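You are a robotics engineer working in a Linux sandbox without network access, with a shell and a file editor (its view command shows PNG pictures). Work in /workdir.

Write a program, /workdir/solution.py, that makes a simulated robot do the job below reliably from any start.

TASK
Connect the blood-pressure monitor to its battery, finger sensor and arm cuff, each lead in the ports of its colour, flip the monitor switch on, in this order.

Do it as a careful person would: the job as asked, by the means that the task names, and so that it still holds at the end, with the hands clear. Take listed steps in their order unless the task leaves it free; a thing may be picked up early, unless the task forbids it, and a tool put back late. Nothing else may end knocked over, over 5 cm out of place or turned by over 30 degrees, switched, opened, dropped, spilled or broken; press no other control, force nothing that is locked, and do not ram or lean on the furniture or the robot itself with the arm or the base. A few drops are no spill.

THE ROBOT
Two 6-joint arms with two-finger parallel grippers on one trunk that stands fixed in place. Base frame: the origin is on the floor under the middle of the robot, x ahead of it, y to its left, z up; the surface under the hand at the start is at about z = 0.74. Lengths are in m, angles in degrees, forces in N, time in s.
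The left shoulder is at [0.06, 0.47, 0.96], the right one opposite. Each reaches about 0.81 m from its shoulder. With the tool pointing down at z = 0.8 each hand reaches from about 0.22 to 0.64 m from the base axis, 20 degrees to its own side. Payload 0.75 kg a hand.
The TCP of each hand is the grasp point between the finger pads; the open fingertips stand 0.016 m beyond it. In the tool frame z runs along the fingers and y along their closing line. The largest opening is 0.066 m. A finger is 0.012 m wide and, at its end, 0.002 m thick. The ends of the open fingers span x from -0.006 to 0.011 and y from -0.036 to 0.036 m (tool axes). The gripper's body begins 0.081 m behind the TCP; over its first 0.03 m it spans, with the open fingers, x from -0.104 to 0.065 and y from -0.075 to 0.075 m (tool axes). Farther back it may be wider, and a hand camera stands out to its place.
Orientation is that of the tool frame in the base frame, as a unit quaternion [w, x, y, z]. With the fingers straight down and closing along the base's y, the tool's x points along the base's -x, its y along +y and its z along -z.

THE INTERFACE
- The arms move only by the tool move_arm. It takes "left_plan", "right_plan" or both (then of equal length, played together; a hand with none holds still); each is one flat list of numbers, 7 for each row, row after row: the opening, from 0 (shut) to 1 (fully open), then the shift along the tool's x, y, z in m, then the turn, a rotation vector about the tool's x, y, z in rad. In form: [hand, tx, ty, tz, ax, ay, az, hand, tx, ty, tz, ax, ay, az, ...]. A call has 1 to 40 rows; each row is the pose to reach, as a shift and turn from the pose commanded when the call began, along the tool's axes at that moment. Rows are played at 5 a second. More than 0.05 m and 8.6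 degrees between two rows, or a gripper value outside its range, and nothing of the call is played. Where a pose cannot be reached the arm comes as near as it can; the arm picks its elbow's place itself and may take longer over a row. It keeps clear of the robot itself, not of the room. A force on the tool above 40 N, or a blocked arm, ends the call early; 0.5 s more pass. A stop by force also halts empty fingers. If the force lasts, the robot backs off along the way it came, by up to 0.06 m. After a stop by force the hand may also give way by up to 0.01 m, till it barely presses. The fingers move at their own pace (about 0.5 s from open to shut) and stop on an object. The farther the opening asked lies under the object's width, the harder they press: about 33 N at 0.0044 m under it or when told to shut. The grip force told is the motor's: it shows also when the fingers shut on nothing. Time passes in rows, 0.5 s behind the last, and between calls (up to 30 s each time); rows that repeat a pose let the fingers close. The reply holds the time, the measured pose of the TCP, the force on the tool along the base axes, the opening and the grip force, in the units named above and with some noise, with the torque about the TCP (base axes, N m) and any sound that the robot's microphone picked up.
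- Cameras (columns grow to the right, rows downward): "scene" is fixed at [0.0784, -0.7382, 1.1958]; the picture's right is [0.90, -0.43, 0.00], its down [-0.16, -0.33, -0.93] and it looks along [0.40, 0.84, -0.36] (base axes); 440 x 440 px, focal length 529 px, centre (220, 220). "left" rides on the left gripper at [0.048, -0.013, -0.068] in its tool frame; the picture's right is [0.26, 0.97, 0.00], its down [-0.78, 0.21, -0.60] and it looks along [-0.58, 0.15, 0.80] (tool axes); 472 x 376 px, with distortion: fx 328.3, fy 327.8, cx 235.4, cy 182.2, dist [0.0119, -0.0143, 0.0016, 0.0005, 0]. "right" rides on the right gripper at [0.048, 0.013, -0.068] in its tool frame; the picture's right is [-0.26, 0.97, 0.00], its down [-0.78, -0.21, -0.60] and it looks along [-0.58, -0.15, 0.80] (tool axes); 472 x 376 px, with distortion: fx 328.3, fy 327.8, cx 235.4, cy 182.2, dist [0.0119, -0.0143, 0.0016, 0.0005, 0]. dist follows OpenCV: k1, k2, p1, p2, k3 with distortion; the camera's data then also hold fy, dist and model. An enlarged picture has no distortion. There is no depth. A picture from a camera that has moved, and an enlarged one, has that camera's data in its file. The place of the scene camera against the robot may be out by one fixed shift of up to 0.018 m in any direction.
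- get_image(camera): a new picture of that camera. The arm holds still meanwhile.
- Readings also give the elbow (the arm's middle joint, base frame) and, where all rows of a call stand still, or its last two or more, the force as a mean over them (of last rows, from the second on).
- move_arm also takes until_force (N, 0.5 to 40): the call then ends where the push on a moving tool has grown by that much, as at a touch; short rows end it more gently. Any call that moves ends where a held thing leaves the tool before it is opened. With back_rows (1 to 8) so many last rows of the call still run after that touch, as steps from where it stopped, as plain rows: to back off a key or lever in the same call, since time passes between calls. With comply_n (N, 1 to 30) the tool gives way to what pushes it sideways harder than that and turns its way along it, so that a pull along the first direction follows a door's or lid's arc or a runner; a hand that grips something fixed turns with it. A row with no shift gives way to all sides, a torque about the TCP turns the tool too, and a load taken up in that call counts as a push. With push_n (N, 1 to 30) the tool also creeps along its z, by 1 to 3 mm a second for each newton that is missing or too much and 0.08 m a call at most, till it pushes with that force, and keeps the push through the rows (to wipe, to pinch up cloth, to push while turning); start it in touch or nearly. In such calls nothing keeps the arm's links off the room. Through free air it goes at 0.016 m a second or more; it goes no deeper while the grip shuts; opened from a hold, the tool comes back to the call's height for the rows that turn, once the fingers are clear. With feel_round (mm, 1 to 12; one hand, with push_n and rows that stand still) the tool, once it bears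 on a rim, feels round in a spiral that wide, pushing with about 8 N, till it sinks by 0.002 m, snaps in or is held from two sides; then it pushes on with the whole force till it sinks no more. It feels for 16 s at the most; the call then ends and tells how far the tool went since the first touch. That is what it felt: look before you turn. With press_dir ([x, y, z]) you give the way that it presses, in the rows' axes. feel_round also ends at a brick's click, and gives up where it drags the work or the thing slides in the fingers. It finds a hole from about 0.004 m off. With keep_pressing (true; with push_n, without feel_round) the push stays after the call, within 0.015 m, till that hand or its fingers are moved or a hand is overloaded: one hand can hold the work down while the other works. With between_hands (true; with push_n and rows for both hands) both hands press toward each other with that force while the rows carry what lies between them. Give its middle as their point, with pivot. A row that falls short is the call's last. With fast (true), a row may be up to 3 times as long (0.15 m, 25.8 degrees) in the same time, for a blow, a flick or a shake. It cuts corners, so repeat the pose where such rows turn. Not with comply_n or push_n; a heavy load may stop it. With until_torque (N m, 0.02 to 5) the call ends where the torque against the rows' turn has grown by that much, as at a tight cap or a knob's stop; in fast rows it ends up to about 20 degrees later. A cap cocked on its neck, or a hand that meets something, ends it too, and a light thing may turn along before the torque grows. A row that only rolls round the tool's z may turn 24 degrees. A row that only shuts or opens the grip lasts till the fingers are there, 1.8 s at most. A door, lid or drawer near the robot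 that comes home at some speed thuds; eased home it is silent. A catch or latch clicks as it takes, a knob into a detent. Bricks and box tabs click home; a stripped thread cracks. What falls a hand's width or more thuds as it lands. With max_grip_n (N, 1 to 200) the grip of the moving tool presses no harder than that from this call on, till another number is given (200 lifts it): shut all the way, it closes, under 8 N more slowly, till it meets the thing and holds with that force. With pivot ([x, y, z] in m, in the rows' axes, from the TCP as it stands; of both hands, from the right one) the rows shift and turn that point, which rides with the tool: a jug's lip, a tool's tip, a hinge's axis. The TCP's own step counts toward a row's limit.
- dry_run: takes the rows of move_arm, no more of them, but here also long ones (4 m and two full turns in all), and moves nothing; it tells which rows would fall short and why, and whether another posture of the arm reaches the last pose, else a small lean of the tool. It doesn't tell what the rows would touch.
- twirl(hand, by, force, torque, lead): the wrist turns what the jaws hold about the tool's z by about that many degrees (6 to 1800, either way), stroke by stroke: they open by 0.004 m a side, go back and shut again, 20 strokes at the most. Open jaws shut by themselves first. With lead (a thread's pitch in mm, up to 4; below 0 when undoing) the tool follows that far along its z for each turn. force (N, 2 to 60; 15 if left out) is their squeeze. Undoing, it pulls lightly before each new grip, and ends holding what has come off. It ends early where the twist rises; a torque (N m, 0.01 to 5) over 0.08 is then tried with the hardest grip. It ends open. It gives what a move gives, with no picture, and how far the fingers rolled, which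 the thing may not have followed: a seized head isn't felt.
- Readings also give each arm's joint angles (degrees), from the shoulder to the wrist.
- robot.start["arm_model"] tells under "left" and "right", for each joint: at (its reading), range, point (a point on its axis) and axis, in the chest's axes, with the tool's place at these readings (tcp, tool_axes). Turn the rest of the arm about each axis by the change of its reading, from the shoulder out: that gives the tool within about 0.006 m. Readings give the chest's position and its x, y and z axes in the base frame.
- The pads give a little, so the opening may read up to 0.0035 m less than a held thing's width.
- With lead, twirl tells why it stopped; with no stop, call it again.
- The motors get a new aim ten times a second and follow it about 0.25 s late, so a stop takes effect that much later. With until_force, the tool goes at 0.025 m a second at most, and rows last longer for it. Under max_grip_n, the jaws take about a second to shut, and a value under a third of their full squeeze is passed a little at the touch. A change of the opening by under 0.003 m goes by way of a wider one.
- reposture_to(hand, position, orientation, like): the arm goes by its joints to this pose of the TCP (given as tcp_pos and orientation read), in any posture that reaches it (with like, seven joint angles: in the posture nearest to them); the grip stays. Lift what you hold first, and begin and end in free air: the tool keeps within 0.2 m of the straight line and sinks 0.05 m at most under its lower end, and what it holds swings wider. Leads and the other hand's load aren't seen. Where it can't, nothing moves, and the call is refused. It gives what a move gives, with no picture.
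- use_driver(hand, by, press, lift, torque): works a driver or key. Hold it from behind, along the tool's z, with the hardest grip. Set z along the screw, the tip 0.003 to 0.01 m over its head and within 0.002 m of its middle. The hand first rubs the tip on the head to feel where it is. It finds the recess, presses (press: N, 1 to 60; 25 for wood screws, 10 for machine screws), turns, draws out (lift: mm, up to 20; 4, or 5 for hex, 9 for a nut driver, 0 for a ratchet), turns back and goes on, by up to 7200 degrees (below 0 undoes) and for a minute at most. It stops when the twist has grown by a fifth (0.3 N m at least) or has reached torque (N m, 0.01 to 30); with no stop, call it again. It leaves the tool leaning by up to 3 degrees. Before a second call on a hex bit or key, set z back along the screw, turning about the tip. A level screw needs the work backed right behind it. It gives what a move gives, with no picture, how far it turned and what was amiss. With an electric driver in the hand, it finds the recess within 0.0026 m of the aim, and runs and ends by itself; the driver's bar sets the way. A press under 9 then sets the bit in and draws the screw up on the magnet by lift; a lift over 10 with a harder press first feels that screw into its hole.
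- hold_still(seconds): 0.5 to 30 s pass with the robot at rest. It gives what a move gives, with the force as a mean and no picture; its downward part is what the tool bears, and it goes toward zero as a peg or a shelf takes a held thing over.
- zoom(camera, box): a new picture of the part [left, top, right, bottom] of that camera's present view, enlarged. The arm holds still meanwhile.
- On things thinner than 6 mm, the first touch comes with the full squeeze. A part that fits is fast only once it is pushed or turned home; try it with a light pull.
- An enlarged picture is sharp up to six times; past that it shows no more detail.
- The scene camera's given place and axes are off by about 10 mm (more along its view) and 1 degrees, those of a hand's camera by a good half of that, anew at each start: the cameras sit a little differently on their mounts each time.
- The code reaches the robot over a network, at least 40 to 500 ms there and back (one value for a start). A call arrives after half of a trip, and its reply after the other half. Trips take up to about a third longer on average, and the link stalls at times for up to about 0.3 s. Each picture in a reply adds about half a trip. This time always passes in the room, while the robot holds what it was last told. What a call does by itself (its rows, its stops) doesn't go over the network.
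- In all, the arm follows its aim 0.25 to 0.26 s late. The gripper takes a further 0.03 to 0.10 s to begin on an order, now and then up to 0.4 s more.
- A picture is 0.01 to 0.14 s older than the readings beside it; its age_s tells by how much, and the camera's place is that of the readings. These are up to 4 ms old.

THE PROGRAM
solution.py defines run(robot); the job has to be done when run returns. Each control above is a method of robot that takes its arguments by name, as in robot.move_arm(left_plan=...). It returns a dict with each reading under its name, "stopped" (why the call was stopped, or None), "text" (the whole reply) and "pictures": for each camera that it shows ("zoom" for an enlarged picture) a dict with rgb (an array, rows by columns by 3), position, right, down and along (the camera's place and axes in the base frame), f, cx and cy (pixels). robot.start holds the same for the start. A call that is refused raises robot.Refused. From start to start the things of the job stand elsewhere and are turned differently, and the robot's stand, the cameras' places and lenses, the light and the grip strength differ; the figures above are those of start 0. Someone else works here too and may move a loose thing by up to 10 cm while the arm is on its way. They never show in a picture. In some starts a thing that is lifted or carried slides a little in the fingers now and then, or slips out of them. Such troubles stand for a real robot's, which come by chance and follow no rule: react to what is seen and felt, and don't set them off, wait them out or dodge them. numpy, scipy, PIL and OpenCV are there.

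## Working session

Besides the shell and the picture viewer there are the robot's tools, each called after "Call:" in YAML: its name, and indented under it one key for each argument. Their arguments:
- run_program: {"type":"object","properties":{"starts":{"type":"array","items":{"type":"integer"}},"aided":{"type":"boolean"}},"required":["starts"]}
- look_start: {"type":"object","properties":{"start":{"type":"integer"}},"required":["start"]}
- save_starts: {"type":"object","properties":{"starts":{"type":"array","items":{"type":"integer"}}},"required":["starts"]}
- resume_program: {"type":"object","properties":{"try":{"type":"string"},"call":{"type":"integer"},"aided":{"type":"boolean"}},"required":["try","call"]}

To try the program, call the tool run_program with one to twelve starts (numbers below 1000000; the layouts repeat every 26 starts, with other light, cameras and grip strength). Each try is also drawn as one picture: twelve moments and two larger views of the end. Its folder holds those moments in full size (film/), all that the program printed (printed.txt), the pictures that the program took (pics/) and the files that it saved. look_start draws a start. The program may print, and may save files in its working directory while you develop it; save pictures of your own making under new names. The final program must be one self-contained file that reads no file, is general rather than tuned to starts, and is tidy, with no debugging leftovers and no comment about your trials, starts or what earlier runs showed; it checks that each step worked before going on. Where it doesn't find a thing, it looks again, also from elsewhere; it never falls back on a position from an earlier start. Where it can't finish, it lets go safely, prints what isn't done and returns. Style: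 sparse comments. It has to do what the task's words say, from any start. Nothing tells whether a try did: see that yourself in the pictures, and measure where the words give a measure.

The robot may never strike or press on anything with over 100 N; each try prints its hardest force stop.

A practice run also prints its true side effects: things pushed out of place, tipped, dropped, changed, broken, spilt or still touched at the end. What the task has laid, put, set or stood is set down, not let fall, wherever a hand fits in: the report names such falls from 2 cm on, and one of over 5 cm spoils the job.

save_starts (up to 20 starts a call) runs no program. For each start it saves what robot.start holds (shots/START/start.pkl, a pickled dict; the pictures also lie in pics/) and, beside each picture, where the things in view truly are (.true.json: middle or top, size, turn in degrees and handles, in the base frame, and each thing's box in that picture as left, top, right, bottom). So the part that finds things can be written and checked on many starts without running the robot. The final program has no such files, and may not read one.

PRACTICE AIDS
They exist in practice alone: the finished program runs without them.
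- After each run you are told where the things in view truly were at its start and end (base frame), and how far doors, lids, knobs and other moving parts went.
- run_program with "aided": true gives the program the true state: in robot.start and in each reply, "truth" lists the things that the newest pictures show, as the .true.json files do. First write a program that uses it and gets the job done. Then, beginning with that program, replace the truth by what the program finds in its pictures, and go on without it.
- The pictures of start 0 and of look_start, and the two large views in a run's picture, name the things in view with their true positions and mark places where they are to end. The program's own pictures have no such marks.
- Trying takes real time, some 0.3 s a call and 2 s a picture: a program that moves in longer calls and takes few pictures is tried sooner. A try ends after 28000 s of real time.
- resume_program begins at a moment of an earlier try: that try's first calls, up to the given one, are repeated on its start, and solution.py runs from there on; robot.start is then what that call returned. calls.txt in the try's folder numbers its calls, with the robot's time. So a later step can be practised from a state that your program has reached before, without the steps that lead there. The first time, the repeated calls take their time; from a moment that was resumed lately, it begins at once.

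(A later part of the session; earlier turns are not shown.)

```bash
cd /workdir; cat dev/main.py | head -520
```

```text
TILT = np.radians(45)
LEADS = {"black": "battery", "blue": "finger sensor", "orange": "arm cuff"}
LOOKOUTS = (0.26, 0.08, -0.08, -0.26)
PORT_HEIGHT = TABLE + 0.045
EASY = 0.85
SWINGS = (0, 0.12, 0.24, 0.35)


class PortLost(Failed):
    pass


class BadGrip(Failed):
    pass


def facing(axis, tilt=TILT, roll=0.0):
    """Tool axes for a plug that points along the axis."""
    return rot(axis * roll) @ rot(UP * yaw_of(axis)) @ rot([0, -np.arcsin(axis[2]), 0]) @ attitude(0, tilt)


def level(axis):
    return heading(yaw_of(axis))


def grasp_point(colour, centre, axis):
    return centre - 0.0045 * axis + (0.0185 - PLUGS[colour][0]) * across(axis)[1]


def ease_at(hand, centre, axis, roll=0.0):
    return hand.ease(centre - 0.0045 * axis + 0.011 * UP, facing(axis, roll=roll))


def grip_ease(hand, centre, axis):
    """The ease of gripping a lying plug, which turns into the fingers if they come at it somewhat askew."""
    return max(ease_at(hand, centre, heading(yaw_of(axis) - swing * hand.sign)) - 0.4 * swing for swing in (0, SWINGS[-1]))


def easy_heading(hand, centre, axis, swings, back=0.0):
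    """The axis, swung away from the hand's own side as far as the arm's reach calls for."""
    ways = [heading(yaw_of(axis) - swing * hand.sign) for swing in swings]
    return next((way for way in ways if ease_at(hand, centre - back * way, way) > EASY + 0.15), ways[-1])


class Port:
    def __init__(self, colour, centre):
        self.colour, self.centre, self.axis = colour, centre, heading(0)
        self.taken = self.light = False

    def roll(self, hand):
        """Rolling the hand about the plug, toward its shoulder, spares a stretched arm."""
        return -0.26 * hand.sign * (ease_at(hand, self.centre - 0.012 * self.axis, self.axis) < 1.15)

    def ease(self, hand):
        return ease_at(hand, self.centre - 0.012 * self.axis, self.axis, self.roll(hand))

    def measure(self, hand, taken):
        """Close looks with the open hand, till the whole ring shows straight ahead."""
        centre, axis, asides = self.centre, level(self.axis), [0.045, -0.045]
        for back in (0.105, 0.085, 0.085, 0.085, 0.085):
            hand.move(centre - back * axis + 0.06 * UP, facing(axis))
            found = [f for f in find_rings(hand.look(), self.colour, centre, axis, 0.07)
                     if all(abs(f[1][1] - p.centre[1]) > 0.05 for p in taken)]
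            if not found and not asides:
                break
            if not found:
                centre = self.centre + asides.pop() * across(axis)[0]
                continue
            _, guess, inward = max(found, key=lambda f: f[0] - 3 * np.linalg.norm(f[1] - centre))
            place, inward, share = refind_ring(hand.look_at(guess, 0.06), self.colour, guess, level(inward), 0.003,
                                               spans=(0.004, 0.003, 0.002, 0.001))
            note('port', place * 1e3, inward * 57.3, round(share, 2))  #D
            if share < 0.6 or inward[0] < 0.75 or abs(inward[2]) > 0.17:
                centre = np.array([centre[0], guess[1], centre[2]])
            elif share > 0.8 and np.linalg.norm(place - centre) < 0.03 and inward @ axis > np.cos(0.15):
                self.centre, self.axis = place, inward
                return
            else:
                centre, axis = place, level(inward)
        raise PortLost("port not seen")

    def track(self, view, reach, depth_slack=0.00002):
        centre, _, share = refind_ring(view, self.colour, self.centre, self.axis, reach, spans=(0.002, 0.001, 0.001),
                                       turn_slack=0.002, depth_slack=depth_slack)
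        note('track', (centre - self.centre) * 1e3, round(share, 2))  #D
        seen = share > 0.14 and abs((centre - self.centre) @ self.axis) < 0.015
        if seen:
            self.centre = centre
        return seen


def held_axis(tilt):
    """In the tool frame, the axis of a level plug held with the tool at this tilt."""
    return np.array([-np.cos(tilt), 0.0, np.sin(tilt)])


class Plug:
    """A plug in a hand; its middle and tilt are in the tool frame."""

    def __init__(self, hand, colour, centre, axis, clarity):
        self.hand, self.colour, self.clarity = hand, colour, clarity
        self.radius, _, self.pin = PLUGS[colour]
        self.centre, axis = hand.R.T @ (centre - hand.p) * [1, 0, 1], hand.R.T @ axis
        self.tilt = self.aimed_tilt = np.arctan2(axis[2], -axis[0])
        self.trail = [(hand.p, hand.R)]

    def tip(self):
        return self.centre + (HALF_BODY + self.pin) * held_axis(self.tilt)

    def held(self):
        return self.hand.gap > 2 * self.radius - 0.004

    def look(self):
        """A picture past the plug, from which its place in the fingers is also taken anew."""
        hand, upright = self.hand, attitude(0, TILT)
        if not self.held() or hand.gap > 2 * self.radius + 0.0005:
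            raise BadGrip("plug not gripped cleanly")
        view = hand.look_at(hand.p + hand.R @ self.centre + 0.003 * UP, 0.06)
        p, R, _ = view.hand
        local = view.moved(upright @ R.T, -upright @ R.T @ p)
        centre, axis, clarity = fit_close(local, self.colour, upright @ self.centre, upright @ held_axis(self.tilt),
                                          (0.0005, 0.007, 0.008, 0.35, 0.01))
        points, _, out = plug_edges(local, self.colour, centre, axis)
        hidden = sample(other_colours(view, self.colour), local.pixels(points - 0.0015 * out)).mean()
        note('held', centre * 1e3, round(45 - np.degrees(np.arcsin(axis[2])), 1), int(clarity * 100), round(hidden, 2), round(hand.gap * 1e3, 1))  #D
        if hidden > 0.1 or clarity < 0.48 * self.clarity:
            raise BadGrip("plug not clear in the fingers")
        if abs(axis[2]) > 0.2 or not -0.0155 < centre[2] < -0.007 or abs(centre[0] - 0.003) > 0.008:
            raise Failed("plug slid in the fingers")
        centre, sight = upright.T @ centre, unit(self.centre - hand.mount.p)
        self.centre = centre - np.clip(0.6 * (centre - self.centre) @ sight, -0.001, 0.001) * sight
        self.tilt = TILT - np.arcsin(axis[2])
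        body = [circle(centre + k * HALF_BODY * held_axis(self.tilt), held_axis(self.tilt), self.radius)[0] for k in (-1, 1)]
        view.load = p + np.vstack(body) @ R.T
        return view

    def askew(self):
        return abs(self.tilt - self.aimed_tilt) > 0.045

    def offset(self, port):
        """How deep the pin's tip is in the port, and how far it is off its axis."""
        off = self.hand.p + self.hand.R @ self.tip() - port.centre
        return off @ port.axis, off - (off @ port.axis) * port.axis

    def carry(self, p, R=None):
        self.hand.move(p, R, step=0.015)
        self.trail.append((self.hand.p, self.hand.R))

    def line_up(self, port):
        """Stand off the port with the wrist already set for the entry; gives each joint's way in."""
        hand, R, self.aimed_tilt = self.hand, facing(port.axis, self.tilt, port.roll(self.hand)), self.tilt
        path = hand.line(port.centre + 0.003 * port.axis - R @ self.tip(), R, 0.02)
        if path is None:
            raise OutOfReach("port out of reach")
        q = path[-1]
        way = np.sign(np.linalg.solve(hand.kin.forward(q)[2], np.r_[port.axis, 0, 0, 0]))
        for _ in range(4):
            p, R, J = hand.kin.forward(q)
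            q[:3] += np.linalg.solve(J[:3, :3], port.centre - 0.05 * port.axis - p - R @ self.tip())
        hand.move(*hand.kin.forward(q)[:2], step=0.01)
        return way

    def approach(self, port, way):
        if not port.track(self.look(), 0.016, 0.003):
            raise PortLost("port lost from sight")
        for back, reach in ((0.034, 0.01), (0.02, 0.005)):
            if self.askew():
                return False
            self.hand.engage(self.tip(), port.centre - back * port.axis, port.axis, way)
            seen = port.track(self.look(), reach, 0.002 if back > 0.03 else 0.00002)
            note('aim', round(self.offset(port)[0] * 1e3, 1), self.offset(port)[1] * 1e3)  #D
        if not seen:
            raise PortLost("port lost from sight")
        return True

    def feed(self, port, way):
        """Steer the pin into the hole in small steps, till it is in or bears on something."""
        hand, looks, behind = self.hand, [-0.0015, -0.0045, -0.01], 0.0
        for _ in range(32):
            if looks and self.offset(port)[0] > looks[-1]:
                looks.pop()
                port.track(self.look(), 0.003)
            depth, aside = self.offset(port)
            note('  feed', round(depth * 1e3, 1), aside * 1e3, round(behind * 1e3, 1), hand.force)  #D
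            if self.askew() or depth > -0.003 and np.linalg.norm(aside) > 0.003:
                return False
            if depth > 0.004 or behind > 0.002:
                return depth > -0.004
            step = np.clip(-0.2 * depth, 0.0008, 0.003)
            hand.creep(self.tip(), step * port.axis - 0.6 * aside, port.axis, way)
            behind = max(0.85 * behind + min(step + depth - self.offset(port)[0], 0.001), 0)
        return False

    def feel(self, port):
        """Feel round for a hole that the pin has just missed."""
        hand, depth = self.hand, self.offset(port)[0]
        hand.play([hand.qc] * 3, push_n=6, feel_round=3, press_dir=held_axis(self.tilt).tolist())
        note('  FEEL', round(self.offset(port)[0] * 1e3, 1), self.offset(port)[1] * 1e3, hand.heard)  #D
        return self.offset(port)[0] > depth + 0.0015

    def press(self, port, way, force, most, until, down=0.0):
        """Press along the pin's axis, harder wherever it stalls, up to a depth or till it snaps home."""
        hand, R, base = self.hand, self.hand.R, self.hand.p
        depth, step = self.offset(port)[0], 0.001
        for _ in range(30):
            if "snap" in hand.heard or force > most or depth > until:
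                break
            hand.lean(base + ((hand.p - base) @ port.axis + step) * port.axis, R, way, force * port.axis - down * UP)
            gain, depth = self.offset(port)[0] - depth, self.offset(port)[0]
            note('  push', round(force), round(depth * 1e3, 1), self.offset(port)[1] * 1e3, hand.force, hand.heard)  #D
            force += np.clip(3 - 1700 * gain, 0, 2.5)
            step = np.clip(gain + 0.0005, 0.001, 0.0015 if port.light else 0.003)

    def straighten(self, port):
        """Turn the plug about its pin till its nose dips a little: one that rides up in the fingers jams."""
        hand, (side, top) = self.hand, across(port.axis)
        for _ in range(3):
            self.look()
            axis = hand.R @ held_axis(self.tilt)
            error = np.arcsin(axis @ top) + (0.035 if port.light else 0.01)
            note('  straighten', round(np.degrees(error), 1))  #D
            if abs(error) < 0.018:
                break
            turn, pivot = rot(side * error), hand.p + hand.R @ self.tip() - 0.003 * axis
            hand.move(pivot + turn @ (hand.p - pivot), turn @ hand.R, step=0.004, touching=True)

    def enter(self, port, way):
        self.press(port, way, 2, 7.5, until=0.006)
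        return self.offset(port)[0] > (0.0045 if port.light else 0.0035)

    def seat(self, port, way):
        hand = self.hand
        for stroke in range(3):
            if (stroke or port.light) and "snap" not in hand.heard:
                self.straighten(port)
            # Bearing down on the pin keeps a light device from sliding away.
            self.press(port, way, 5, 16.5 + 2.5 * stroke, self.pin + 0.004 * (stroke + 1), down=4.0 * port.light)
            hand.relax()
            if "snap" in hand.heard:
                return True
        if port.light:
            raise Failed("the device slid away")
        return False

    def insert(self, port):
        hand = self.hand
        for attempt in range(4):
            way = self.line_up(port)
            hand.heard = ""
            try:
                port.taken = (self.approach(port, way) and self.feed(port, way)
                              and (self.enter(port, way) or attempt > 0 and self.feel(port) and self.enter(port, way))
                              and self.seat(port, way))
            finally:
                if not port.taken:
                    note('MISS', self.colour)  #D
                    hand.move(hand.p - max(self.offset(port)[0] + 0.03, 0.005) * port.axis, step=0.004, touching=True)
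            if port.taken:
                return
        raise Failed("plug would not go home")

    def put_back(self):
        if self.held():
            for p, R in self.trail[:0:-1]:
                self.hand.move(p, R, step=0.015, touching=True)
            self.set_down(*self.trail[0])

    def set_down(self, p, R):
        self.hand.move(p + 0.008 * UP, R, step=0.008, touching=True)
        self.hand.move(p - 0.001 * UP, R, step=0.004, touching=True)
        self.hand.relax()


def let_go(hand):
    hand.grip(0.028)
    hand.move(hand.p - 0.025 * level(hand.R[:, 2]) + 0.045 * UP, step=0.012, touching=True)


def sight(hand, colour, centre, axis, side):
    """Find a plug again from close by; side tells which of two is meant: 1 the left one, -1 the right one."""
    aim, asides = centre, [0.05, -0.05]
    for _ in range(5):
        way = easy_heading(hand, aim + 0.05 * UP, axis, (0, 0.25, 0.5, 0.75), back=0.078)
        hand.move(aim - 0.078 * way + 0.062 * UP, facing(way))
        view = hand.look()
        found = [f[1:] for f in find_plugs(view, colour, yaw_of(axis)) if np.linalg.norm(f[1] - centre) < 0.14][:2]
        note('plugs', *[((f[0] * 1e3).astype(int).tolist(), int(np.degrees(yaw_of(f[1])))) for f in found])  #D
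        if found:
            place, way = max(found, key=lambda f: side * f[0][1] if side else -np.linalg.norm(f[0] - centre))
            place = (place + view.on_level(view.pixels(place), centre[2])[0]) / 2
            if np.linalg.norm((place - aim)[:2]) < (0.03 if len(found) > abs(side) else 0.018):
                return place, level(way)
            aim, axis = np.r_[place[:2], centre[2]], level(way)
        elif asides:
            aim = centre + asides.pop() * across(axis)[0]
    raise Failed("plug not seen")


def pick(hand, colour, centre, axis, side):
    hand.opening = 1.0
    centre, axis = sight(hand, colour, centre, axis, side)
    swing = rot(UP * wrap(yaw_of(easy_heading(hand, centre, axis, SWINGS)) - yaw_of(axis)))
    reaches = [(0.006, 0.006, 0.025, 0.08, 0.11), (0.016, 0.016, 0.009, 0.03, 0.06)] + 3 * [(0.009, 0.009, 0.008, 0.03, 0.06)]
    for k, reach in enumerate(reaches):
        centre, axis, clarity = fit_close(hand.look_at(centre, 0.065), colour, centre, axis, reach)
        note('plug', hand.R.T @ (centre - hand.p) * 1e3, hand.R.T @ axis * 57.3, int(clarity * 100), hand.force)  #D
        if clarity < 0.3:
            raise BadGrip("plug not clear")
        way = swing @ axis
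        goal = grasp_point(colour, centre, way)
        if k == 4 or k > 1 and np.linalg.norm(goal - hand.p) < 0.002:
            break
        hand.opening = (0.03 if k else 0.042) / MAX_GAP
        if k == 0:
            hand.move(goal + 0.045 * UP - 0.01 * way, facing(level(way)), 0.015)
            hand.move(goal + 0.02 * UP - 0.01 * way, facing(level(way)), 0.008)
        elif k == 1:
            hand.move(goal + 0.004 * UP, facing(way), 0.005, touching=True)
        if k:
            hand.settle(goal)
            if hand.bearing():
                hand.relax()
    plug = Plug(hand, colour, centre, way, clarity)
    note('lying', plug.centre * 1e3, round(np.degrees(plug.tilt), 1), round(np.degrees(yaw_of(swing[:, 0]))))  #D
    if hand.grip(0)["stopped"]:
        hand.grip(0)
    return plug


def footprint(centre, axis, behind, ahead, half_width):
    a, b = np.meshgrid(np.arange(-behind, ahead, 0.002), np.arange(-half_width, half_width + 0.001, 0.002))
    return centre + a.reshape(-1, 1) * axis + b.reshape(-1, 1) * across(axis)[0]


def clutter(view, colour):
    """Where leads of the other colours show, leaving out this lead's own shadow."""
    own = cv2.dilate((tint(view, colour) > 0.4).astype(np.uint8), np.ones((7, 7), np.uint8))
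    dark = (tint(view, "black") > 0.7) * (1 - own) * (colour != "black")
    return np.maximum(other_colours(view, colour), dark) * (1 - view.finger_mask())


def way_out(view, colour, centre, axis, limit):
    """The direction that frees a plug from another lead where the fingers have to go; None if it lies clear."""
    spots = footprint(centre, axis, 0.018, 0.012, 0.017)
    crossed = sample(clutter(view, colour), view.pixels(spots)) > 0.5
    note('cover', round(crossed.mean(), 2))  #D
    return unit(centre - 0.003 * axis - spots[crossed].mean(0)) if crossed.mean() > limit else None


class Job:
    def __init__(self, robot):
        self.hands = [Hand(robot, "left"), Hand(robot, "right")]
        self.ports = {colour: [] for colour in LEADS}
        self.near = dict.fromkeys(LEADS, 0.0)

    def lookout(self, y):
        hand, other = self.hands if y > 0 else self.hands[::-1]
        other.rise()
        hand.rise(y - 0.04 * hand.sign)
        return hand.look()

    def clear_hands(self):
        for hand in self.hands:
            hand.rise()

    def take(self, hand):
        self.hands[hand.sign > 0].rise()
        hand.stoop()

    def prepare(self):
        self.clear_hands()
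        for hand in self.hands:
            for y in (0.24, 0.18, 0.12):
                hand.rise(y * hand.sign)
                if hand.calibrate():
                    break
        self.survey(LEADS)

    def survey(self, colours):
        views = [self.lookout(y) for y in LOOKOUTS]
        for colour in colours:
            rings = [f for y, view in zip(LOOKOUTS, views)
                     for f in find_rings(view, colour, np.array([0.52, y, PORT_HEIGHT]), heading(0), 0.13)]
            note(colour, *[(float(round(f[0], 2)), (f[1] * 1e3).astype(int).tolist()) for f in rings])  #D
            ports = self.taken(colour)
            for _, centre, _ in sorted(rings, key=lambda f: -f[0]):
                if all(abs(centre[1] - p.centre[1]) > 0.065 for p in ports):
                    ports.append(Port(colour, centre))
            self.ports[colour] = sorted(ports[:2], key=lambda p: -p.centre[1])
            plugs = max((self.lying(view, colour) for view in views), key=len)
            if plugs:
                self.near[colour] = np.mean([f[0][1] for f in plugs])

    def taken(self, colour):
        return [p for p in self.ports[colour] if p.taken]

    def monitor_ports(self):
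        """The ports of the three colours that stand closest together."""
        if not all(self.ports.values()):
            raise PortLost("port not found")
        return min(itertools.product(*self.ports.values()), key=lambda t: np.ptp([p.centre[1] for p in t]))

    def lying(self, view, colour):
        found = find_plugs(view, colour)[:max(2 - len(self.taken(colour)), 1)]
        return sorted(((view.on_level(view.pixels(c), TABLE + 0.007)[0], level(a), view) for _, c, a in found), key=lambda f: -f[0][1])

    def loose_plugs(self, colour):
        """The lead's loose plugs from left to right: middle, axis and the view that shows each."""
        best, places = [], [self.near[colour] + d for d in (0, 0.05, -0.05)] + list(LOOKOUTS)
        for y in np.clip(places, -0.3, 0.3):
            found = self.lying(self.lookout(y), colour)
            note('loose', colour, round(y, 2), *[((c * 1e3).astype(int).tolist(), int(np.degrees(yaw_of(a)))) for c, a, _ in found])  #D
            if len(found) == len(best) == 1 and np.linalg.norm(found[0][0] - best[0][0]) > 0.1:
                found = sorted(found + best, key=lambda f: -f[0][1])
            best = max(best, found, key=len)
            if len(best) + len(self.taken(colour)) >= 2:
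                break
        if not best:
            raise Failed("plug not found")
        self.near[colour] = np.mean([f[0][1] for f in best])
        return best

    def free_spots(self, colour, plug, aim, wanted):
        """Places near the aim at which the wanted hand can grip a plug, the best first, with the heading its lead gives it there."""
        centre, axis, view = plug
        others = [c for _, c, _ in find_plugs(view, colour) if np.linalg.norm((c - centre)[:2]) > 0.03]
        crowded, spots = clutter(view, colour), []
        for dx, dy in itertools.product((-0.03, 0, 0.03), np.arange(-0.04, 0.041, 0.01)):
            spot = np.array([aim[0] + dx, aim[1] + dy, centre[2]])
            way = level(spot - centre + 0.17 * axis)
            cost = 0.3 * abs(dx) + abs(dy) + 0.15 * max(1.1 - grip_ease(wanted, spot, way), 0)
            cost += 2 * sum(max(0.05 - abs((spot - c) @ across(way)[0]), 0) for c in others if abs(c[0] - spot[0]) < 0.07)
            cost += 0.5 * sample(crowded, view.pixels(footprint(spot, way, 0.03, 0.03, 0.026))).mean()
            spots.append((cost, spot, way))
        return [spot[1:] for spot in sorted(spots, key=lambda s: s[0])]

    def move_plug(self, colour, lying, side, aim, wanted, lift=0.025):
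        """Lay a plug near the aim, where the wanted hand can get at it; gives where that is."""
        centre, axis, _ = lying
        goal = np.r_[aim[:2], centre[2]]
        hand = max(self.hands, key=lambda h: min(grip_ease(h, centre, axis), ease_at(h, goal, heading(-0.5 * h.sign)) + 0.1))
        self.take(hand)
        plug = pick(hand, colour, centre, axis, side)
        try:
            # The work posture reads places differently from the lookout, so only the shift is carried over.
            start, drift = hand.p, hand.p + hand.R @ plug.centre - centre
            options = ((spot, heading(yaw_of(way) / 2 - swing * hand.sign))
                       for spot, way in self.free_spots(colour, lying, goal, wanted) for swing in (0, 0.2, 0.4, 0.6))
            spot, way = next(((s, a) for s, a in options if ease_at(hand, s + drift, a) > EASY + 0.1),
                             ((centre + goal) / 2, level(hand.R[:, 2])))
            note('move', hand.side, spot * 1e3, round(np.degrees(yaw_of(way))), drift * 1e3)  #D
            R = facing(way, plug.tilt)
            plug.carry(start + lift * UP)
            plug.carry(start + spot - centre + lift * UP, R)
            plug.set_down(start + spot - centre, R)
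        except Failed:
            plug.put_back()
            raise
        finally:
            let_go(hand)
        return spot

    def berth(self, view, side):
        """Where the cuff lead's left (1) or right (-1) plug is safe from the other leads: between their loops, or inside the blue one."""
        power, pulse, cuff = self.monitor_ports()
        port = cuff if side > 0 else pulse
        rings = [c for _, c, _ in find_rings(view, port.colour, port.centre, heading(0), 0.07) if abs(c[1] - port.centre[1]) < 0.065]
        y = min(rings, key=lambda c: abs(c[1] - port.centre[1]), default=port.centre)[1]
        return np.array([0.41, y - 0.06 * power.axis[1] - 0.058 * (side < 0)])

    def stow(self, only_if_in_the_way=False):
        """Lay the cuff lead's plugs where the other leads will not come to hang over them."""
        plugs = self.loose_plugs("orange")
        at, aims = {1: plugs[0][0], -1: plugs[-1][0]}, {side: self.berth(plugs[0][2], side) for side in (1, -1)}
        note('stow', aims[1] * 1e3, aims[-1] * 1e3)  #D
        if len(plugs) < 2 or only_if_in_the_way and at[1][1] < aims[1][1] + 0.02:
            return
        for side in (-1, 1) if at[-1][1] > aims[-1][1] else (1, -1):
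            for _ in range(3):
                view, wanted = self.lookout((at[side][1] + aims[side][1]) / 2), self.hands[side < 0]
                plugs, aim = self.lying(view, "orange")[::side], self.berth(view, side)
                note('loose', side, aim * 1e3, *[((c * 1e3).astype(int).tolist(), int(np.degrees(yaw_of(a)))) for c, a, _ in plugs])  #D
                if not plugs or len(plugs) < 2 and abs(plugs[0][0][1] - at[side][1]) > abs(plugs[0][0][1] - at[-side][1]):
                    continue
                at[side], axis, _ = plugs[0]
                if np.all(np.abs(at[side][:2] - aim) < [0.055, 0.02]) and grip_ease(wanted, at[side], axis) > EASY + 0.1:
                    break
                try:
                    at[side] = self.move_plug("orange", plugs[0], side, aim, wanted)
                except Failed as error:
                    note('FAILED stow', error)  #D
                    continue
        self.near["orange"] = (at[1][1] + at[-1][1]) / 2

    def next_end(self, colour):
        """The plug to take next, which of two it is, and its port."""
        ports, plugs = [p for p in self.ports[colour] if not p.taken], self.loose_plugs(colour)
        if len(plugs) == 1:
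            return plugs[0], 0, min(ports, key=lambda p: np.linalg.norm(p.centre - plugs[0][0]))
        # First the end that need not pass the other plug, else the one with the shorter way.
        k = min((0, 1), key=lambda k: np.linalg.norm(ports[k].centre - plugs[k][0])
                + ((ports[k].centre[1] - plugs[1 - k][0][1]) * (1 - 2 * k) < 0))
        return plugs[k], 1 - 2 * k, ports[k]

    def connect_end(self, colour, trouble, may_free):
        lying, side, port = self.next_end(colour)
        centre, axis, view = lying
        least = EASY + 0.25 * isinstance(trouble, OutOfReach)
        hand = max(self.hands, key=lambda h: min(port.ease(h), grip_ease(h, centre, axis)) + 0.01 * port.ease(h))
        if port.ease(hand) < EASY - 0.2 or grip_ease(hand, centre, axis) < least:
            hand = max(self.hands, key=port.ease)
            if grip_ease(hand, centre, axis) < least:
                self.move_plug(colour, lying, side, (0.39, 0.07 * hand.sign), hand)
                return
        out = way_out(view, colour, centre, axis, 0.015 if isinstance(trouble, BadGrip) else 0.05)
        if may_free and out is not None:
            note('CROSSED', out * 10)  #D
            self.move_plug(colour, lying, side, centre + 0.03 * out, hand, lift=0.004)
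```

```bash
cd /workdir; sed -n 520,670p dev/main.py; cat dev/lib_hand.py
```

```text
            self.move_plug(colour, lying, side, centre + 0.03 * out, hand, lift=0.004)
            return
        port.light = colour == "blue" and port not in self.monitor_ports()
        self.take(hand)
        port.measure(hand, self.taken(colour))
        plug = pick(hand, colour, centre, axis, side)
        try:
            plug.carry(hand.p + 0.033 * UP)
            plug.look()
            if abs(hand.p[1] - port.centre[1]) > 0.07:
                lane = min(hand.p[0], *(p.centre[0] - 0.115 for ports in self.ports.values() for p in ports))
                height = hand.p[2] + 0.028 * (colour == "orange")
                plug.carry([lane, hand.p[1], height])
                plug.carry([lane, port.centre[1], height], facing(level(port.axis)))
            plug.insert(port)
        except Failed:
            plug.put_back()
            raise
        finally:
            let_go(hand)
        if side:
            self.near[colour] = 2 * self.near[colour] - centre[1]

    def connect(self, colour):
        trouble = None
        for attempt in range(12):
            if len(self.taken(colour)) == 2:
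                return
            note('==', colour)  #D
            try:
                if isinstance(trouble, PortLost) or len(self.ports[colour]) < 2:
                    self.survey([colour])
                if len(self.ports[colour]) == 2:
                    self.connect_end(colour, trouble, may_free=attempt % 3 < 2)
                trouble = None
            except Failed as error:
                note('FAILED', colour, error)  #D
                trouble = error
        if len(self.taken(colour)) < 2:
            raise Failed(f"the {colour} lead would not go in")

    def mend(self):
        """Put back any plug that was heard to come out."""
        if not any(hand.popped for hand in self.hands):
            return
        for hand in self.hands:
            hand.popped = False
        views = [self.lookout(y) for y in LOOKOUTS]
        for colour in LEADS:
            plugs = [f for view in views for f in self.lying(view, colour)]
            if plugs and len(self.taken(colour)) == 2:
                note('FAILED popped', colour)  #D
                min(self.ports[colour], key=lambda p: np.linalg.norm(p.centre - plugs[0][0])).taken = False
                self.near[colour] = plugs[0][0][1]
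                self.connect(colour)

    def find_switch(self):
        ports = self.monitor_ports()
        axis = level(sum(p.axis for p in ports))
        guess = np.mean([p.centre for p in ports], axis=0) + 0.04 * axis + 0.13 * UP
        self.clear_hands()
        hand = self.hands[int(guess[1] < 0.14)]
        for aside in (-0.06, 0.0, -0.12, 0.06):
            target = guess + aside * across(axis)[0]
            way = level(target - hand.kin.points[0])
            hand.move(target - 0.12 * way + 0.10 * UP, attitude(yaw_of(way), 0.55))
            view = hand.look()
            if found := find_rocker(view, guess[2], yaw_of(axis)):
                return hand, view.on_level(view.pixels(found[0]), (guess[2] + found[0][2]) / 2)[0], found[1]
        raise Failed("switch not found")

    def flip_switch(self):
        hand, top, R = self.find_switch()
        way = level(top - hand.kin.points[0])
        pose, finger = attitude(yaw_of(way), TILT), np.array([0.0087, 0, 0.0154])

        def observe():
            found = find_rocker(hand.look_at(top, 0.075), top[2], yaw_of(R[:, 0]))
            if not found and (rough := find_rocker(hand.look(), top[2], yaw_of(R[:, 0]))):
                found = find_rocker(hand.look_at(rough[0], 0.075), rough[0][2], yaw_of(R[:, 0]))
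            note('rocker', found and (found[0] * 1e3, found[1][2] * 57.3, found[2]))  #D
            return found if found and found[2] else None

        def stand_over():
            for back, up in ((0.045, 0.04), (0.07, 0.05), (0.035, 0.025)):
                hand.move(top - back * way + up * UP, pose, 0.01)
                if found := observe():
                    return found
            raise Failed("switch not clear")

        top, R, mark = stand_over()
        if R[2, 1] * mark < 0:
            return True
        hand.grip(0)
        try:
            hand.move(top + np.sign(mark) * 0.011 * R[:, 1] + 0.016 * UP - 0.015 * way - pose @ finger, pose, 0.008)
            top, R, _ = observe() or (top, R, mark)
            spot = top + np.sign(mark) * 0.011 * R[:, 1] - pose @ finger
            hand.move(spot + 0.016 * UP, pose, 0.005)
            hand.settle(spot + 0.016 * UP)
            path = hand.line(spot - 0.018 * UP, pose, 0.003)
            if path is None:
                raise OutOfReach("switch out of reach")
            lead, hand.heard = hand.lead(np.clip((path[-1] - path[0]) / 0.01, -1, 1)), ""
            for part in np.split(path, range(7, len(path), 2)):
                hand.play(part + lead)
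                note('  press', (hand.p - spot) * 1e3, hand.force, hand.heard)  #D
                if "click" in hand.heard or hand.force[2] > 22:
                    break
        finally:
            hand.move(hand.p + 0.03 * UP, pose, 0.012, touching=True)
            hand.grip(MAX_GAP)
        top, R, mark = stand_over()
        return R[2, 1] * mark < 0

    def switch_on(self):
        for _ in range(4):
            try:
                if self.flip_switch():
                    return
            except Failed as error:
                note('FAILED switch', error)  #D
                continue
        raise Failed("the switch is not seen to be on")


def run(robot):
    job = Job(robot)
    left = [f"{colour} lead to the {device}" for colour, device in LEADS.items()] + ["monitor switch"]
    try:
        job.prepare()
        for colour in LEADS:
            if colour != "orange":
                with suppress(Failed):
                    job.stow(only_if_in_the_way=colour == "black")
            job.connect(colour)
            job.mend()
            left.pop(0)
        job.switch_on()
        left.pop(0)
        note('taken ALL')  #D
    except (Failed, robot.Refused) as error:
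        print(f"Not done: {', '.join(left)} ({error})")
    for hand in job.hands:
        with suppress(Failed, robot.Refused):
            hand.rise()


class Hand(Arm):
    """An arm with its camera; views come in the base frame as the joint readings give it."""

    def __init__(self, robot, side):
        super().__init__(robot, side)
        self.sign = 1 if side == "left" else -1
        self.nominal = self.mount = View(robot.start["pictures"][side]).moved(self.R.T, -self.R.T @ self.p)
        self.white = np.full(3, 128.0)
        self.high = self.kin.inverse([0.29, 0.24 * self.sign, 0.97], attitude(0, 0), self.q)[0]
        self.low = self.kin.inverse([0.28, 0.27 * self.sign, 0.85], attitude(-0.7 * self.sign, 0.95),
                                    np.r_[self.high[0], 0.7, 1.6, 0, -0.6, 0])[0]

    def rise(self, y=None):
        """Take up the lookout, fingers down."""
        if self.q[4] < 0:
            if self.p[2] < TABLE + 0.05:
                self.move(self.p + 0.04 * UP, step=0.012, touching=True)
            self.move(*self.kin.forward(self.low)[:2])
            self.reposture(self.high)
        p, R, _ = self.kin.forward(self.high)
        p[1] = p[1] if y is None else y
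        if np.linalg.norm(p - self.p) > 0.02 or self.opening < 1:
            self.opening = 1.0
            self.move(p, R)

    def stoop(self):
        """Take up the posture for work near the table, with the wrist bent upward."""
        if self.q[4] > 0:
            self.rise()
            self.reposture(self.low)

    def ease(self, p, R):
        """How far the elbow stays bent at a low pose, in radians; 0 where it is out of reach."""
        path = self.line(p, R, 0.03, self.low)
        return path[-1][2] if path and path[-1][1] < 1.15 else 0.0

    def placed(self, picture):
        view = View(picture)
        R = view.R @ self.nominal.R.T
        p = view.p - R @ self.nominal.p
        view.p, view.R = p + R @ self.mount.p, R @ self.mount.R
        view.hand, view.white = (p, R, self.gap + 0.0015 * (self.opening < 0.01)), self.white
        return view

    def look(self):
        return self.placed(self.robot.get_image(camera=self.side)["pictures"][self.side])

    def look_at(self, point, width):
        whole = self.mount.moved(self.R, self.p)
        h, w = whole.rgb.shape[:2]
        size = np.array([1, h / w]) * np.clip(width * whole.f / np.linalg.norm(point - whole.p), w / 5.5, w)
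        corner = np.clip(whole.pixels(point)[0] - size / 2, 0, [w, h] - size)
        box = np.round(np.r_[corner, corner + size]).astype(int).tolist()
        return self.placed(self.robot.zoom(camera=self.side, box=box)["pictures"]["zoom"])

    def calibrate(self):
        view = self.look()
        self.white = np.median(view.rgb[:120, 140:330].reshape(-1, 3), axis=0) + 1
        view.p, view.R = self.nominal.p, self.nominal.R
        self.mount, share = fit_mount(view, self.gap)
        return share > 0.75
```

```bash
cd /workdir; cat dev/lib_motion.py; cat dev/rec.py
```

```text
import copy
import itertools
from contextlib import suppress

import numpy as np
import cv2
from scipy.linalg import block_diag
from scipy.ndimage import gaussian_filter, gaussian_filter1d, map_coordinates
from scipy.optimize import least_squares, nnls

TABLE = 0.74
UP = np.array([0.0, 0.0, 1.0])
MAX_GAP = 0.066


def unit(v):
    v = np.asarray(v, float)
    return v / np.linalg.norm(v, axis=-1, keepdims=True)


def rot(v):
    return cv2.Rodrigues(np.asarray(v, float))[0]


def rotvec(R):
    return cv2.Rodrigues(np.asarray(R, float))[0].ravel()


def orthonormal(M):
    u, _, v = np.linalg.svd(np.asarray(M, float))
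    return u @ v


def heading(yaw):
    return np.array([np.cos(yaw), np.sin(yaw), 0.0])


def yaw_of(v):
    return float(np.arctan2(v[1], v[0]))


def wrap(a):
    return (a + np.pi) % (2 * np.pi) - np.pi


def attitude(yaw, tilt):
    """Tool axes with the fingers leaning from straight down toward the heading."""
    return rot(UP * yaw) @ rot([0, -tilt, 0]) @ np.diag([-1.0, 1.0, -1.0])


class Failed(Exception):
    pass


class OutOfReach(Failed):
    pass


class Kinematics:
    USED = [0, 1, 3, 4, 5, 6]

    def __init__(self, start, side):
        m = start["arm_model"][side]
        C, o = np.array(start["chest axes"], float).T, np.array(start["chest position"])
        self.at = np.radians(m["at"])[self.USED]
        self.limits = np.radians(m["range"])[self.USED]
        self.points = np.array(m["point"])[self.USED] @ C.T + o
        self.axes = unit(np.array(m["axis"])[self.USED] @ C.T)
        self.p0, self.R0 = C @ m["tcp"] + o, orthonormal(C @ np.array(m["tool_axes"]).T)

    def forward(self, q):
        R, t, axes, points = np.eye(3), np.zeros(3), [], []
        for a, p, d in zip(self.axes, self.points, q - self.at):
            axes.append(R @ a)
            points.append(R @ p + t)
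            r = rot(a * d)
            t, R = t + R @ (p - r @ p), R @ r
        p, axes = R @ self.p0 + t, np.array(axes)
        return p, R @ self.R0, np.vstack([np.cross(axes, p - np.array(points)).T, axes.T])

    def inverse(self, p, R, q):
        q = np.array(q, float)
        for _ in range(30):
            a, B, J = self.forward(q)
            e = np.r_[p - a, 0.2 * rotvec(R @ B.T)]
            if np.linalg.norm(e) < 1e-5:
                break
            J[3:] *= 0.2
            d = np.linalg.solve(J.T @ J + 1e-5 * np.eye(6), J.T @ e)
            q = np.clip(q + d * min(1, 0.3 / np.abs(d).max()), *self.limits.T)
        return q, np.linalg.norm(e)


class Arm:
    """One arm, driven so that each joint's friction dead band is taken up in advance."""
    BAND = np.radians([0.2, 1.05, 0.5, 0.35, 0.3, 0.45])
    SAG = np.radians([0.0, -1.5, -0.15, 0.0, 0.0, 0.0])
    STIFFNESS = np.array([165.0, 265.0, 300.0, 70.0, 150.0, 20.0])

    def __init__(self, robot, side):
        self.robot, self.side = robot, side
        self.kin = Kinematics(robot.start, side)
        self.opening = 1.0
        self.heard, self.popped = "", False
        self.read(robot.start)
        self.lead_up, self.lead_down = self.SAG + self.BAND, self.SAG - self.BAND
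        self.qc = self.q + self.lead(0)

    def read(self, reply):
        s = self.side
        w, *v = unit(reply[s + "_orientation"])
        self.p = np.array(reply[s + "_tcp_pos"], float)
        self.R = rot(2 * np.arctan2(np.linalg.norm(v), w) * unit(v))
        self.q = self.kin.inverse(self.p, self.R, np.radians(reply[s + "_joint angles"])[Kinematics.USED])[0]
        self.force = np.array(reply[s + "_wrist_force"], float)
        self.gap = reply[s + "_finger_gap"]
        sounds = " ".join(line for line in reply["text"].split("\n") if line.startswith("heard"))
        self.heard += sounds
        self.popped |= "pop" in sounds

    def lead(self, way):
        return (self.lead_up + self.lead_down) / 2 + (self.lead_up - self.lead_down) / 2 * way

    def play(self, commands, **options):
        p0, R0, _ = self.kin.forward(self.qc)
        rows, last = [], self.qc
        for qc in commands:
            (a, A, _), (b, B, _) = self.kin.forward(last), self.kin.forward(qc)
            n = int(max(np.linalg.norm(b - a) / 0.045, np.linalg.norm(rotvec(A.T @ B)) / 0.14)) + 1
            for k in range(1, n + 1):
                p, R, _ = self.kin.forward(last + (qc - last) * k / n)
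                rows.append([self.opening, *(R0.T @ (p - p0)), *rotvec(R0.T @ R)])
            last = qc
        reply = self.robot.move_arm(**{self.side + "_plan": np.ravel(rows).tolist()}, **options)
        self.read(reply)
        self.qc = last
        if "commanded pose is now the measured one" in reply["text"]:
            self.qc = self.q + self.lead(0)
        return reply

    def line(self, p, R, step, q=None):
        q = self.q if q is None else q
        p0, R0, _ = self.kin.forward(q)
        turn = rotvec(R0.T @ R)
        n = int(max(np.linalg.norm(p - p0) / step, np.linalg.norm(turn) / min(4 * step, 0.11))) + 1
        path = []
        for k in range(1, n + 1):
            q, miss = self.kin.inverse(p0 + (p - p0) * k / n, R0 @ rot(turn * k / n), q)
            if miss > 1e-3 or abs(q[4]) < 0.06:
                return None
            path.append(q)
        return path

    def follow(self, path, learn=False, **options):
        for i in range(0, len(path), 24):
            before, part = self.q, path[i:i + 24]
            steps = np.diff([before] + part, axis=0)
            ways = np.clip(steps / np.radians(0.03), -1, 1)
            reply = self.play([q + self.lead(w) for q, w in zip(part, ways)], **options)
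            if reply["stopped"]:
                return reply
        if learn and not self.bearing():
            lag = self.qc - self.q
            self.lead_up += 0.7 * (ways[-1] >= 1) * (lag - self.lead_up)
            self.lead_down += 0.7 * (ways[-1] <= -1) * (lag - self.lead_down)
        return reply

    def bearing(self):
        return self.force[2] > 13

    def move(self, p, R=None, step=0.03, touching=False):
        path = self.line(np.asarray(p, float), self.R if R is None else R, step)
        if path is None:
            raise OutOfReach("pose out of reach")
        if self.follow(path, learn=step <= 0.01 and not touching)["stopped"] and not touching:
            raise Failed("stopped on the way")

    def settle(self, p, tol=0.001, tries=2):
        """Fine positioning with the three big joints alone."""
        for _ in range(tries):
            if self.bearing():
                p = np.r_[p[:2], max(p[2], self.p[2] + 0.0005)]
            if np.linalg.norm(p - self.p) < tol:
                break
            J = self.kin.forward(self.q)[2][:3, :3]
            dq = np.linalg.solve(J, p - self.p)
            dq[np.abs(dq) * np.linalg.norm(J, axis=0) < tol / 2] = 0
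            self.follow([self.q + np.r_[dq, 0, 0, 0]], learn=True)

    def onward(self, q, point, shift, axis, way):
        """Turns of the three big joints, none against its way, that best shift a point of the tool."""
        weight = 4 * np.eye(3) - 3 * np.outer(axis, axis)
        _, R, J = self.kin.forward(q)
        J = J[:3, :3] + np.cross(J[3:, :3].T, R @ point).T
        return np.r_[way[:3] * nnls(weight @ J * way[:3], weight @ shift)[0], 0, 0, 0]

    def engage(self, point, goal, axis, way):
        """Bring a point of the tool toward a goal, leaving each big joint taken up in its way."""
        shift = goal - self.p - self.R @ point
        q = self.q + self.onward(self.q + self.onward(self.q, point, shift, axis, way) / 2, point, shift, axis, way)
        qc = np.r_[(q + self.lead(way))[:3], self.qc[3:]]
        self.play([self.qc + (qc - self.qc) * k for k in (0.4, 0.8, 1)])
        error = 0.8 * np.r_[(q - self.q)[:3], 0, 0, 0]
        self.lead_up += error * (way > 0)
        self.lead_down += error * (way < 0)

    def creep(self, point, shift, axis, way):
        """A small further step with joints that are already taken up."""
        return self.play([self.qc + self.onward(self.q, point, shift, axis, way)])

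    def lean(self, p, R, way, force):
        """Step to a pose and bear on with a force, which the soft joints would otherwise deflect."""
        q = self.kin.inverse(p, R, self.q)[0]
        qc = q + self.lead(way) + self.kin.forward(q)[2][:3].T @ force / self.STIFFNESS
        return self.play([(self.qc + qc) / 2, qc])

    def relax(self):
        return self.play([(self.qc + self.q + self.lead(0)) / 2, self.q + self.lead(0)])

    def reposture(self, q):
        p, R, _ = self.kin.forward(q)
        turn = rotvec(R)
        half = np.linalg.norm(turn) / 2
        self.read(self.robot.reposture_to(hand=self.side, position=p.tolist(), like=np.degrees(np.insert(q, 2, 0)).tolist(),
                                          orientation=[np.cos(half), *(np.sin(half) * unit(turn))]))
        self.qc = self.kin.inverse(p, R, self.q)[0]

    def grip(self, gap, **options):
        self.opening = float(np.clip(gap / MAX_GAP, 0, 1))
        return self.play([self.qc] * 3, **options)


class View:
    def __init__(self, d):
        self.rgb = np.asarray(d["rgb"])
        self.p = np.array(d["position"], float)
        self.R = orthonormal(np.array([d["right"], d["down"], d["along"]]).T)
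        self.K = np.array([[d["f"], 0, d["cx"]], [0, d.get("fy", d["f"]), d["cy"]], [0, 0, 1.0]])
        self.dist = np.array(d.get("dist", np.zeros(5)), float)
        self.f = d["f"]
        self.white = self.hand = self.load = None

    def moved(self, R, shift):
        view = copy.copy(self)
        view.p, view.R = R @ self.p + shift, R @ self.R
        return view

    def finger_mask(self):
        mask = np.zeros(self.rgb.shape[:2], np.uint8)
        p, R, gap = self.hand
        for side in (-1, 1):
            c = finger_corners(gap, side)
            far = [c[1] + 4.5 * (c[0] - c[1]), c[3] + 4.2 * (c[4] - c[3]), c[2] + [0.0143, side * 0.0065, -0.068],
                   [-0.02, side * (gap / 2 + 0.035), -0.06]]
            C = (p + np.vstack([c, far]) @ R.T - self.p) @ self.R
            uv = C[:, :2] / C[:, 2:] * self.f + self.K[:2, 2]
            cv2.fillConvexPoly(mask, cv2.convexHull(np.round(uv).astype(np.int32)), 1)
        if self.load is not None:
            cv2.fillConvexPoly(mask, cv2.convexHull(np.round(self.pixels(self.load)).astype(np.int32)), 1)
        return cv2.dilate(mask, np.ones((7, 7), np.uint8)).astype(np.float32)

    def pixels(self, P):
        C = (np.asarray(P, float).reshape(-1, 3) - self.p) @ self.R
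        return cv2.projectPoints(C, np.zeros(3), np.zeros(3), self.K, self.dist)[0].reshape(-1, 2)

    def rays(self, uv):
        n = cv2.undistortPoints(np.asarray(uv, float).reshape(-1, 1, 2), self.K, self.dist).reshape(-1, 2)
        return np.c_[n, np.ones(len(n))] @ self.R.T

    def on_level(self, uv, z):
        d = self.rays(uv)
        return self.p + d * ((z - self.p[2]) / np.minimum(d[:, 2], -1e-3))[:, None]

# ---- dev only ----
import pickle, glob, traceback
REPLAY = HOOK = None
def last(cls):
    import gc
    return [o for o in gc.get_objects() if isinstance(o, cls)]
def _pack(r):
    r = dict(r); r['pictures'] = {k: dict(v, rgb=cv2.imencode('.png', np.asarray(v['rgb']))[1]) for k, v in r.get('pictures', {}).items()}
    return r
def _unpack(r):
    r = dict(r); r['pictures'] = {k: dict(v, rgb=cv2.imdecode(v['rgb'], 1)) for k, v in r.get('pictures', {}).items()}
    return r
class Rec:
    def __init__(s, robot, old=None, n=0):
        s.robot, s.old, s.n, s.log, s.Refused = robot, old, n, [], getattr(robot, 'Refused', RuntimeError)
        s.start = _unpack(old['start']) if old else robot.start
        s.truth = s.start.get('truth')
    def __getattr__(s, name):
        def call(**kw):
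            i = len(s.log)
            if i < s.n:
                nm, _, r = s.old['log'][i]
                if nm != name: raise SystemExit(f'replay differs at {i+1}: {nm} / {name}')
                if isinstance(r, str): s.log.append((name, kw, r)); raise s.Refused(r)
                r = _unpack(r)
            else:
                global HOOK
                if HOOK:
                    import sys
                    h, HOOK = HOOK, None
                    f, names = sys._getframe(), {}
                    while f: names = {**f.f_locals, **names}; names.update({type(v).__name__: v for v in f.f_locals.values()}); f = f.f_back
                    h(names); s.robot = None; raise RuntimeError('hook done')
                if s.robot is None: raise SystemExit('end of record')
                try: r = getattr(s.robot, name)(**kw)
                except s.Refused as e: s.log.append((name, kw, str(e))); raise
            s.log.append((name, kw, _pack(r)))
            if r.get('pictures') and r.get('truth'): s.truth = r['truth']
            return r
        return call
_run = run
def run(robot):
    global REC
    np.set_printoptions(precision=1, suppress=True, linewidth=200)
    old, n = None, 0
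    if REPLAY:
        old, n = pickle.load(open(glob.glob(f'/workdir/runs/{REPLAY[0]}/rec.pkl')[0], 'rb')), REPLAY[1]
    REC = Rec(robot, old, n)
    try: _run(REC)
    except SystemExit: pass
    except Exception: print(traceback.format_exc()[-900:] if 'hook done' not in traceback.format_exc() else '')
    finally:
        if robot is not None: pickle.dump(dict(start=_pack(REC.start), log=REC.log), open('rec.pkl', 'wb'))
NOTES = []
def note(*a): NOTES.append(f'{len(REC.log):3d} ' + ' '.join(str(x) for x in a))
_run2 = run
def run(robot):
    try: _run2(robot)
    finally:
        if robot is not None:
            open('notes.txt', 'w').write('\n'.join(NOTES) + '\n')
            if not REPLAY: print('\n'.join(l for l in NOTES if any(k in l for k in ('FAILED', 'taken', 'FEEL', 'MISS', 'CROSSED'))))
```

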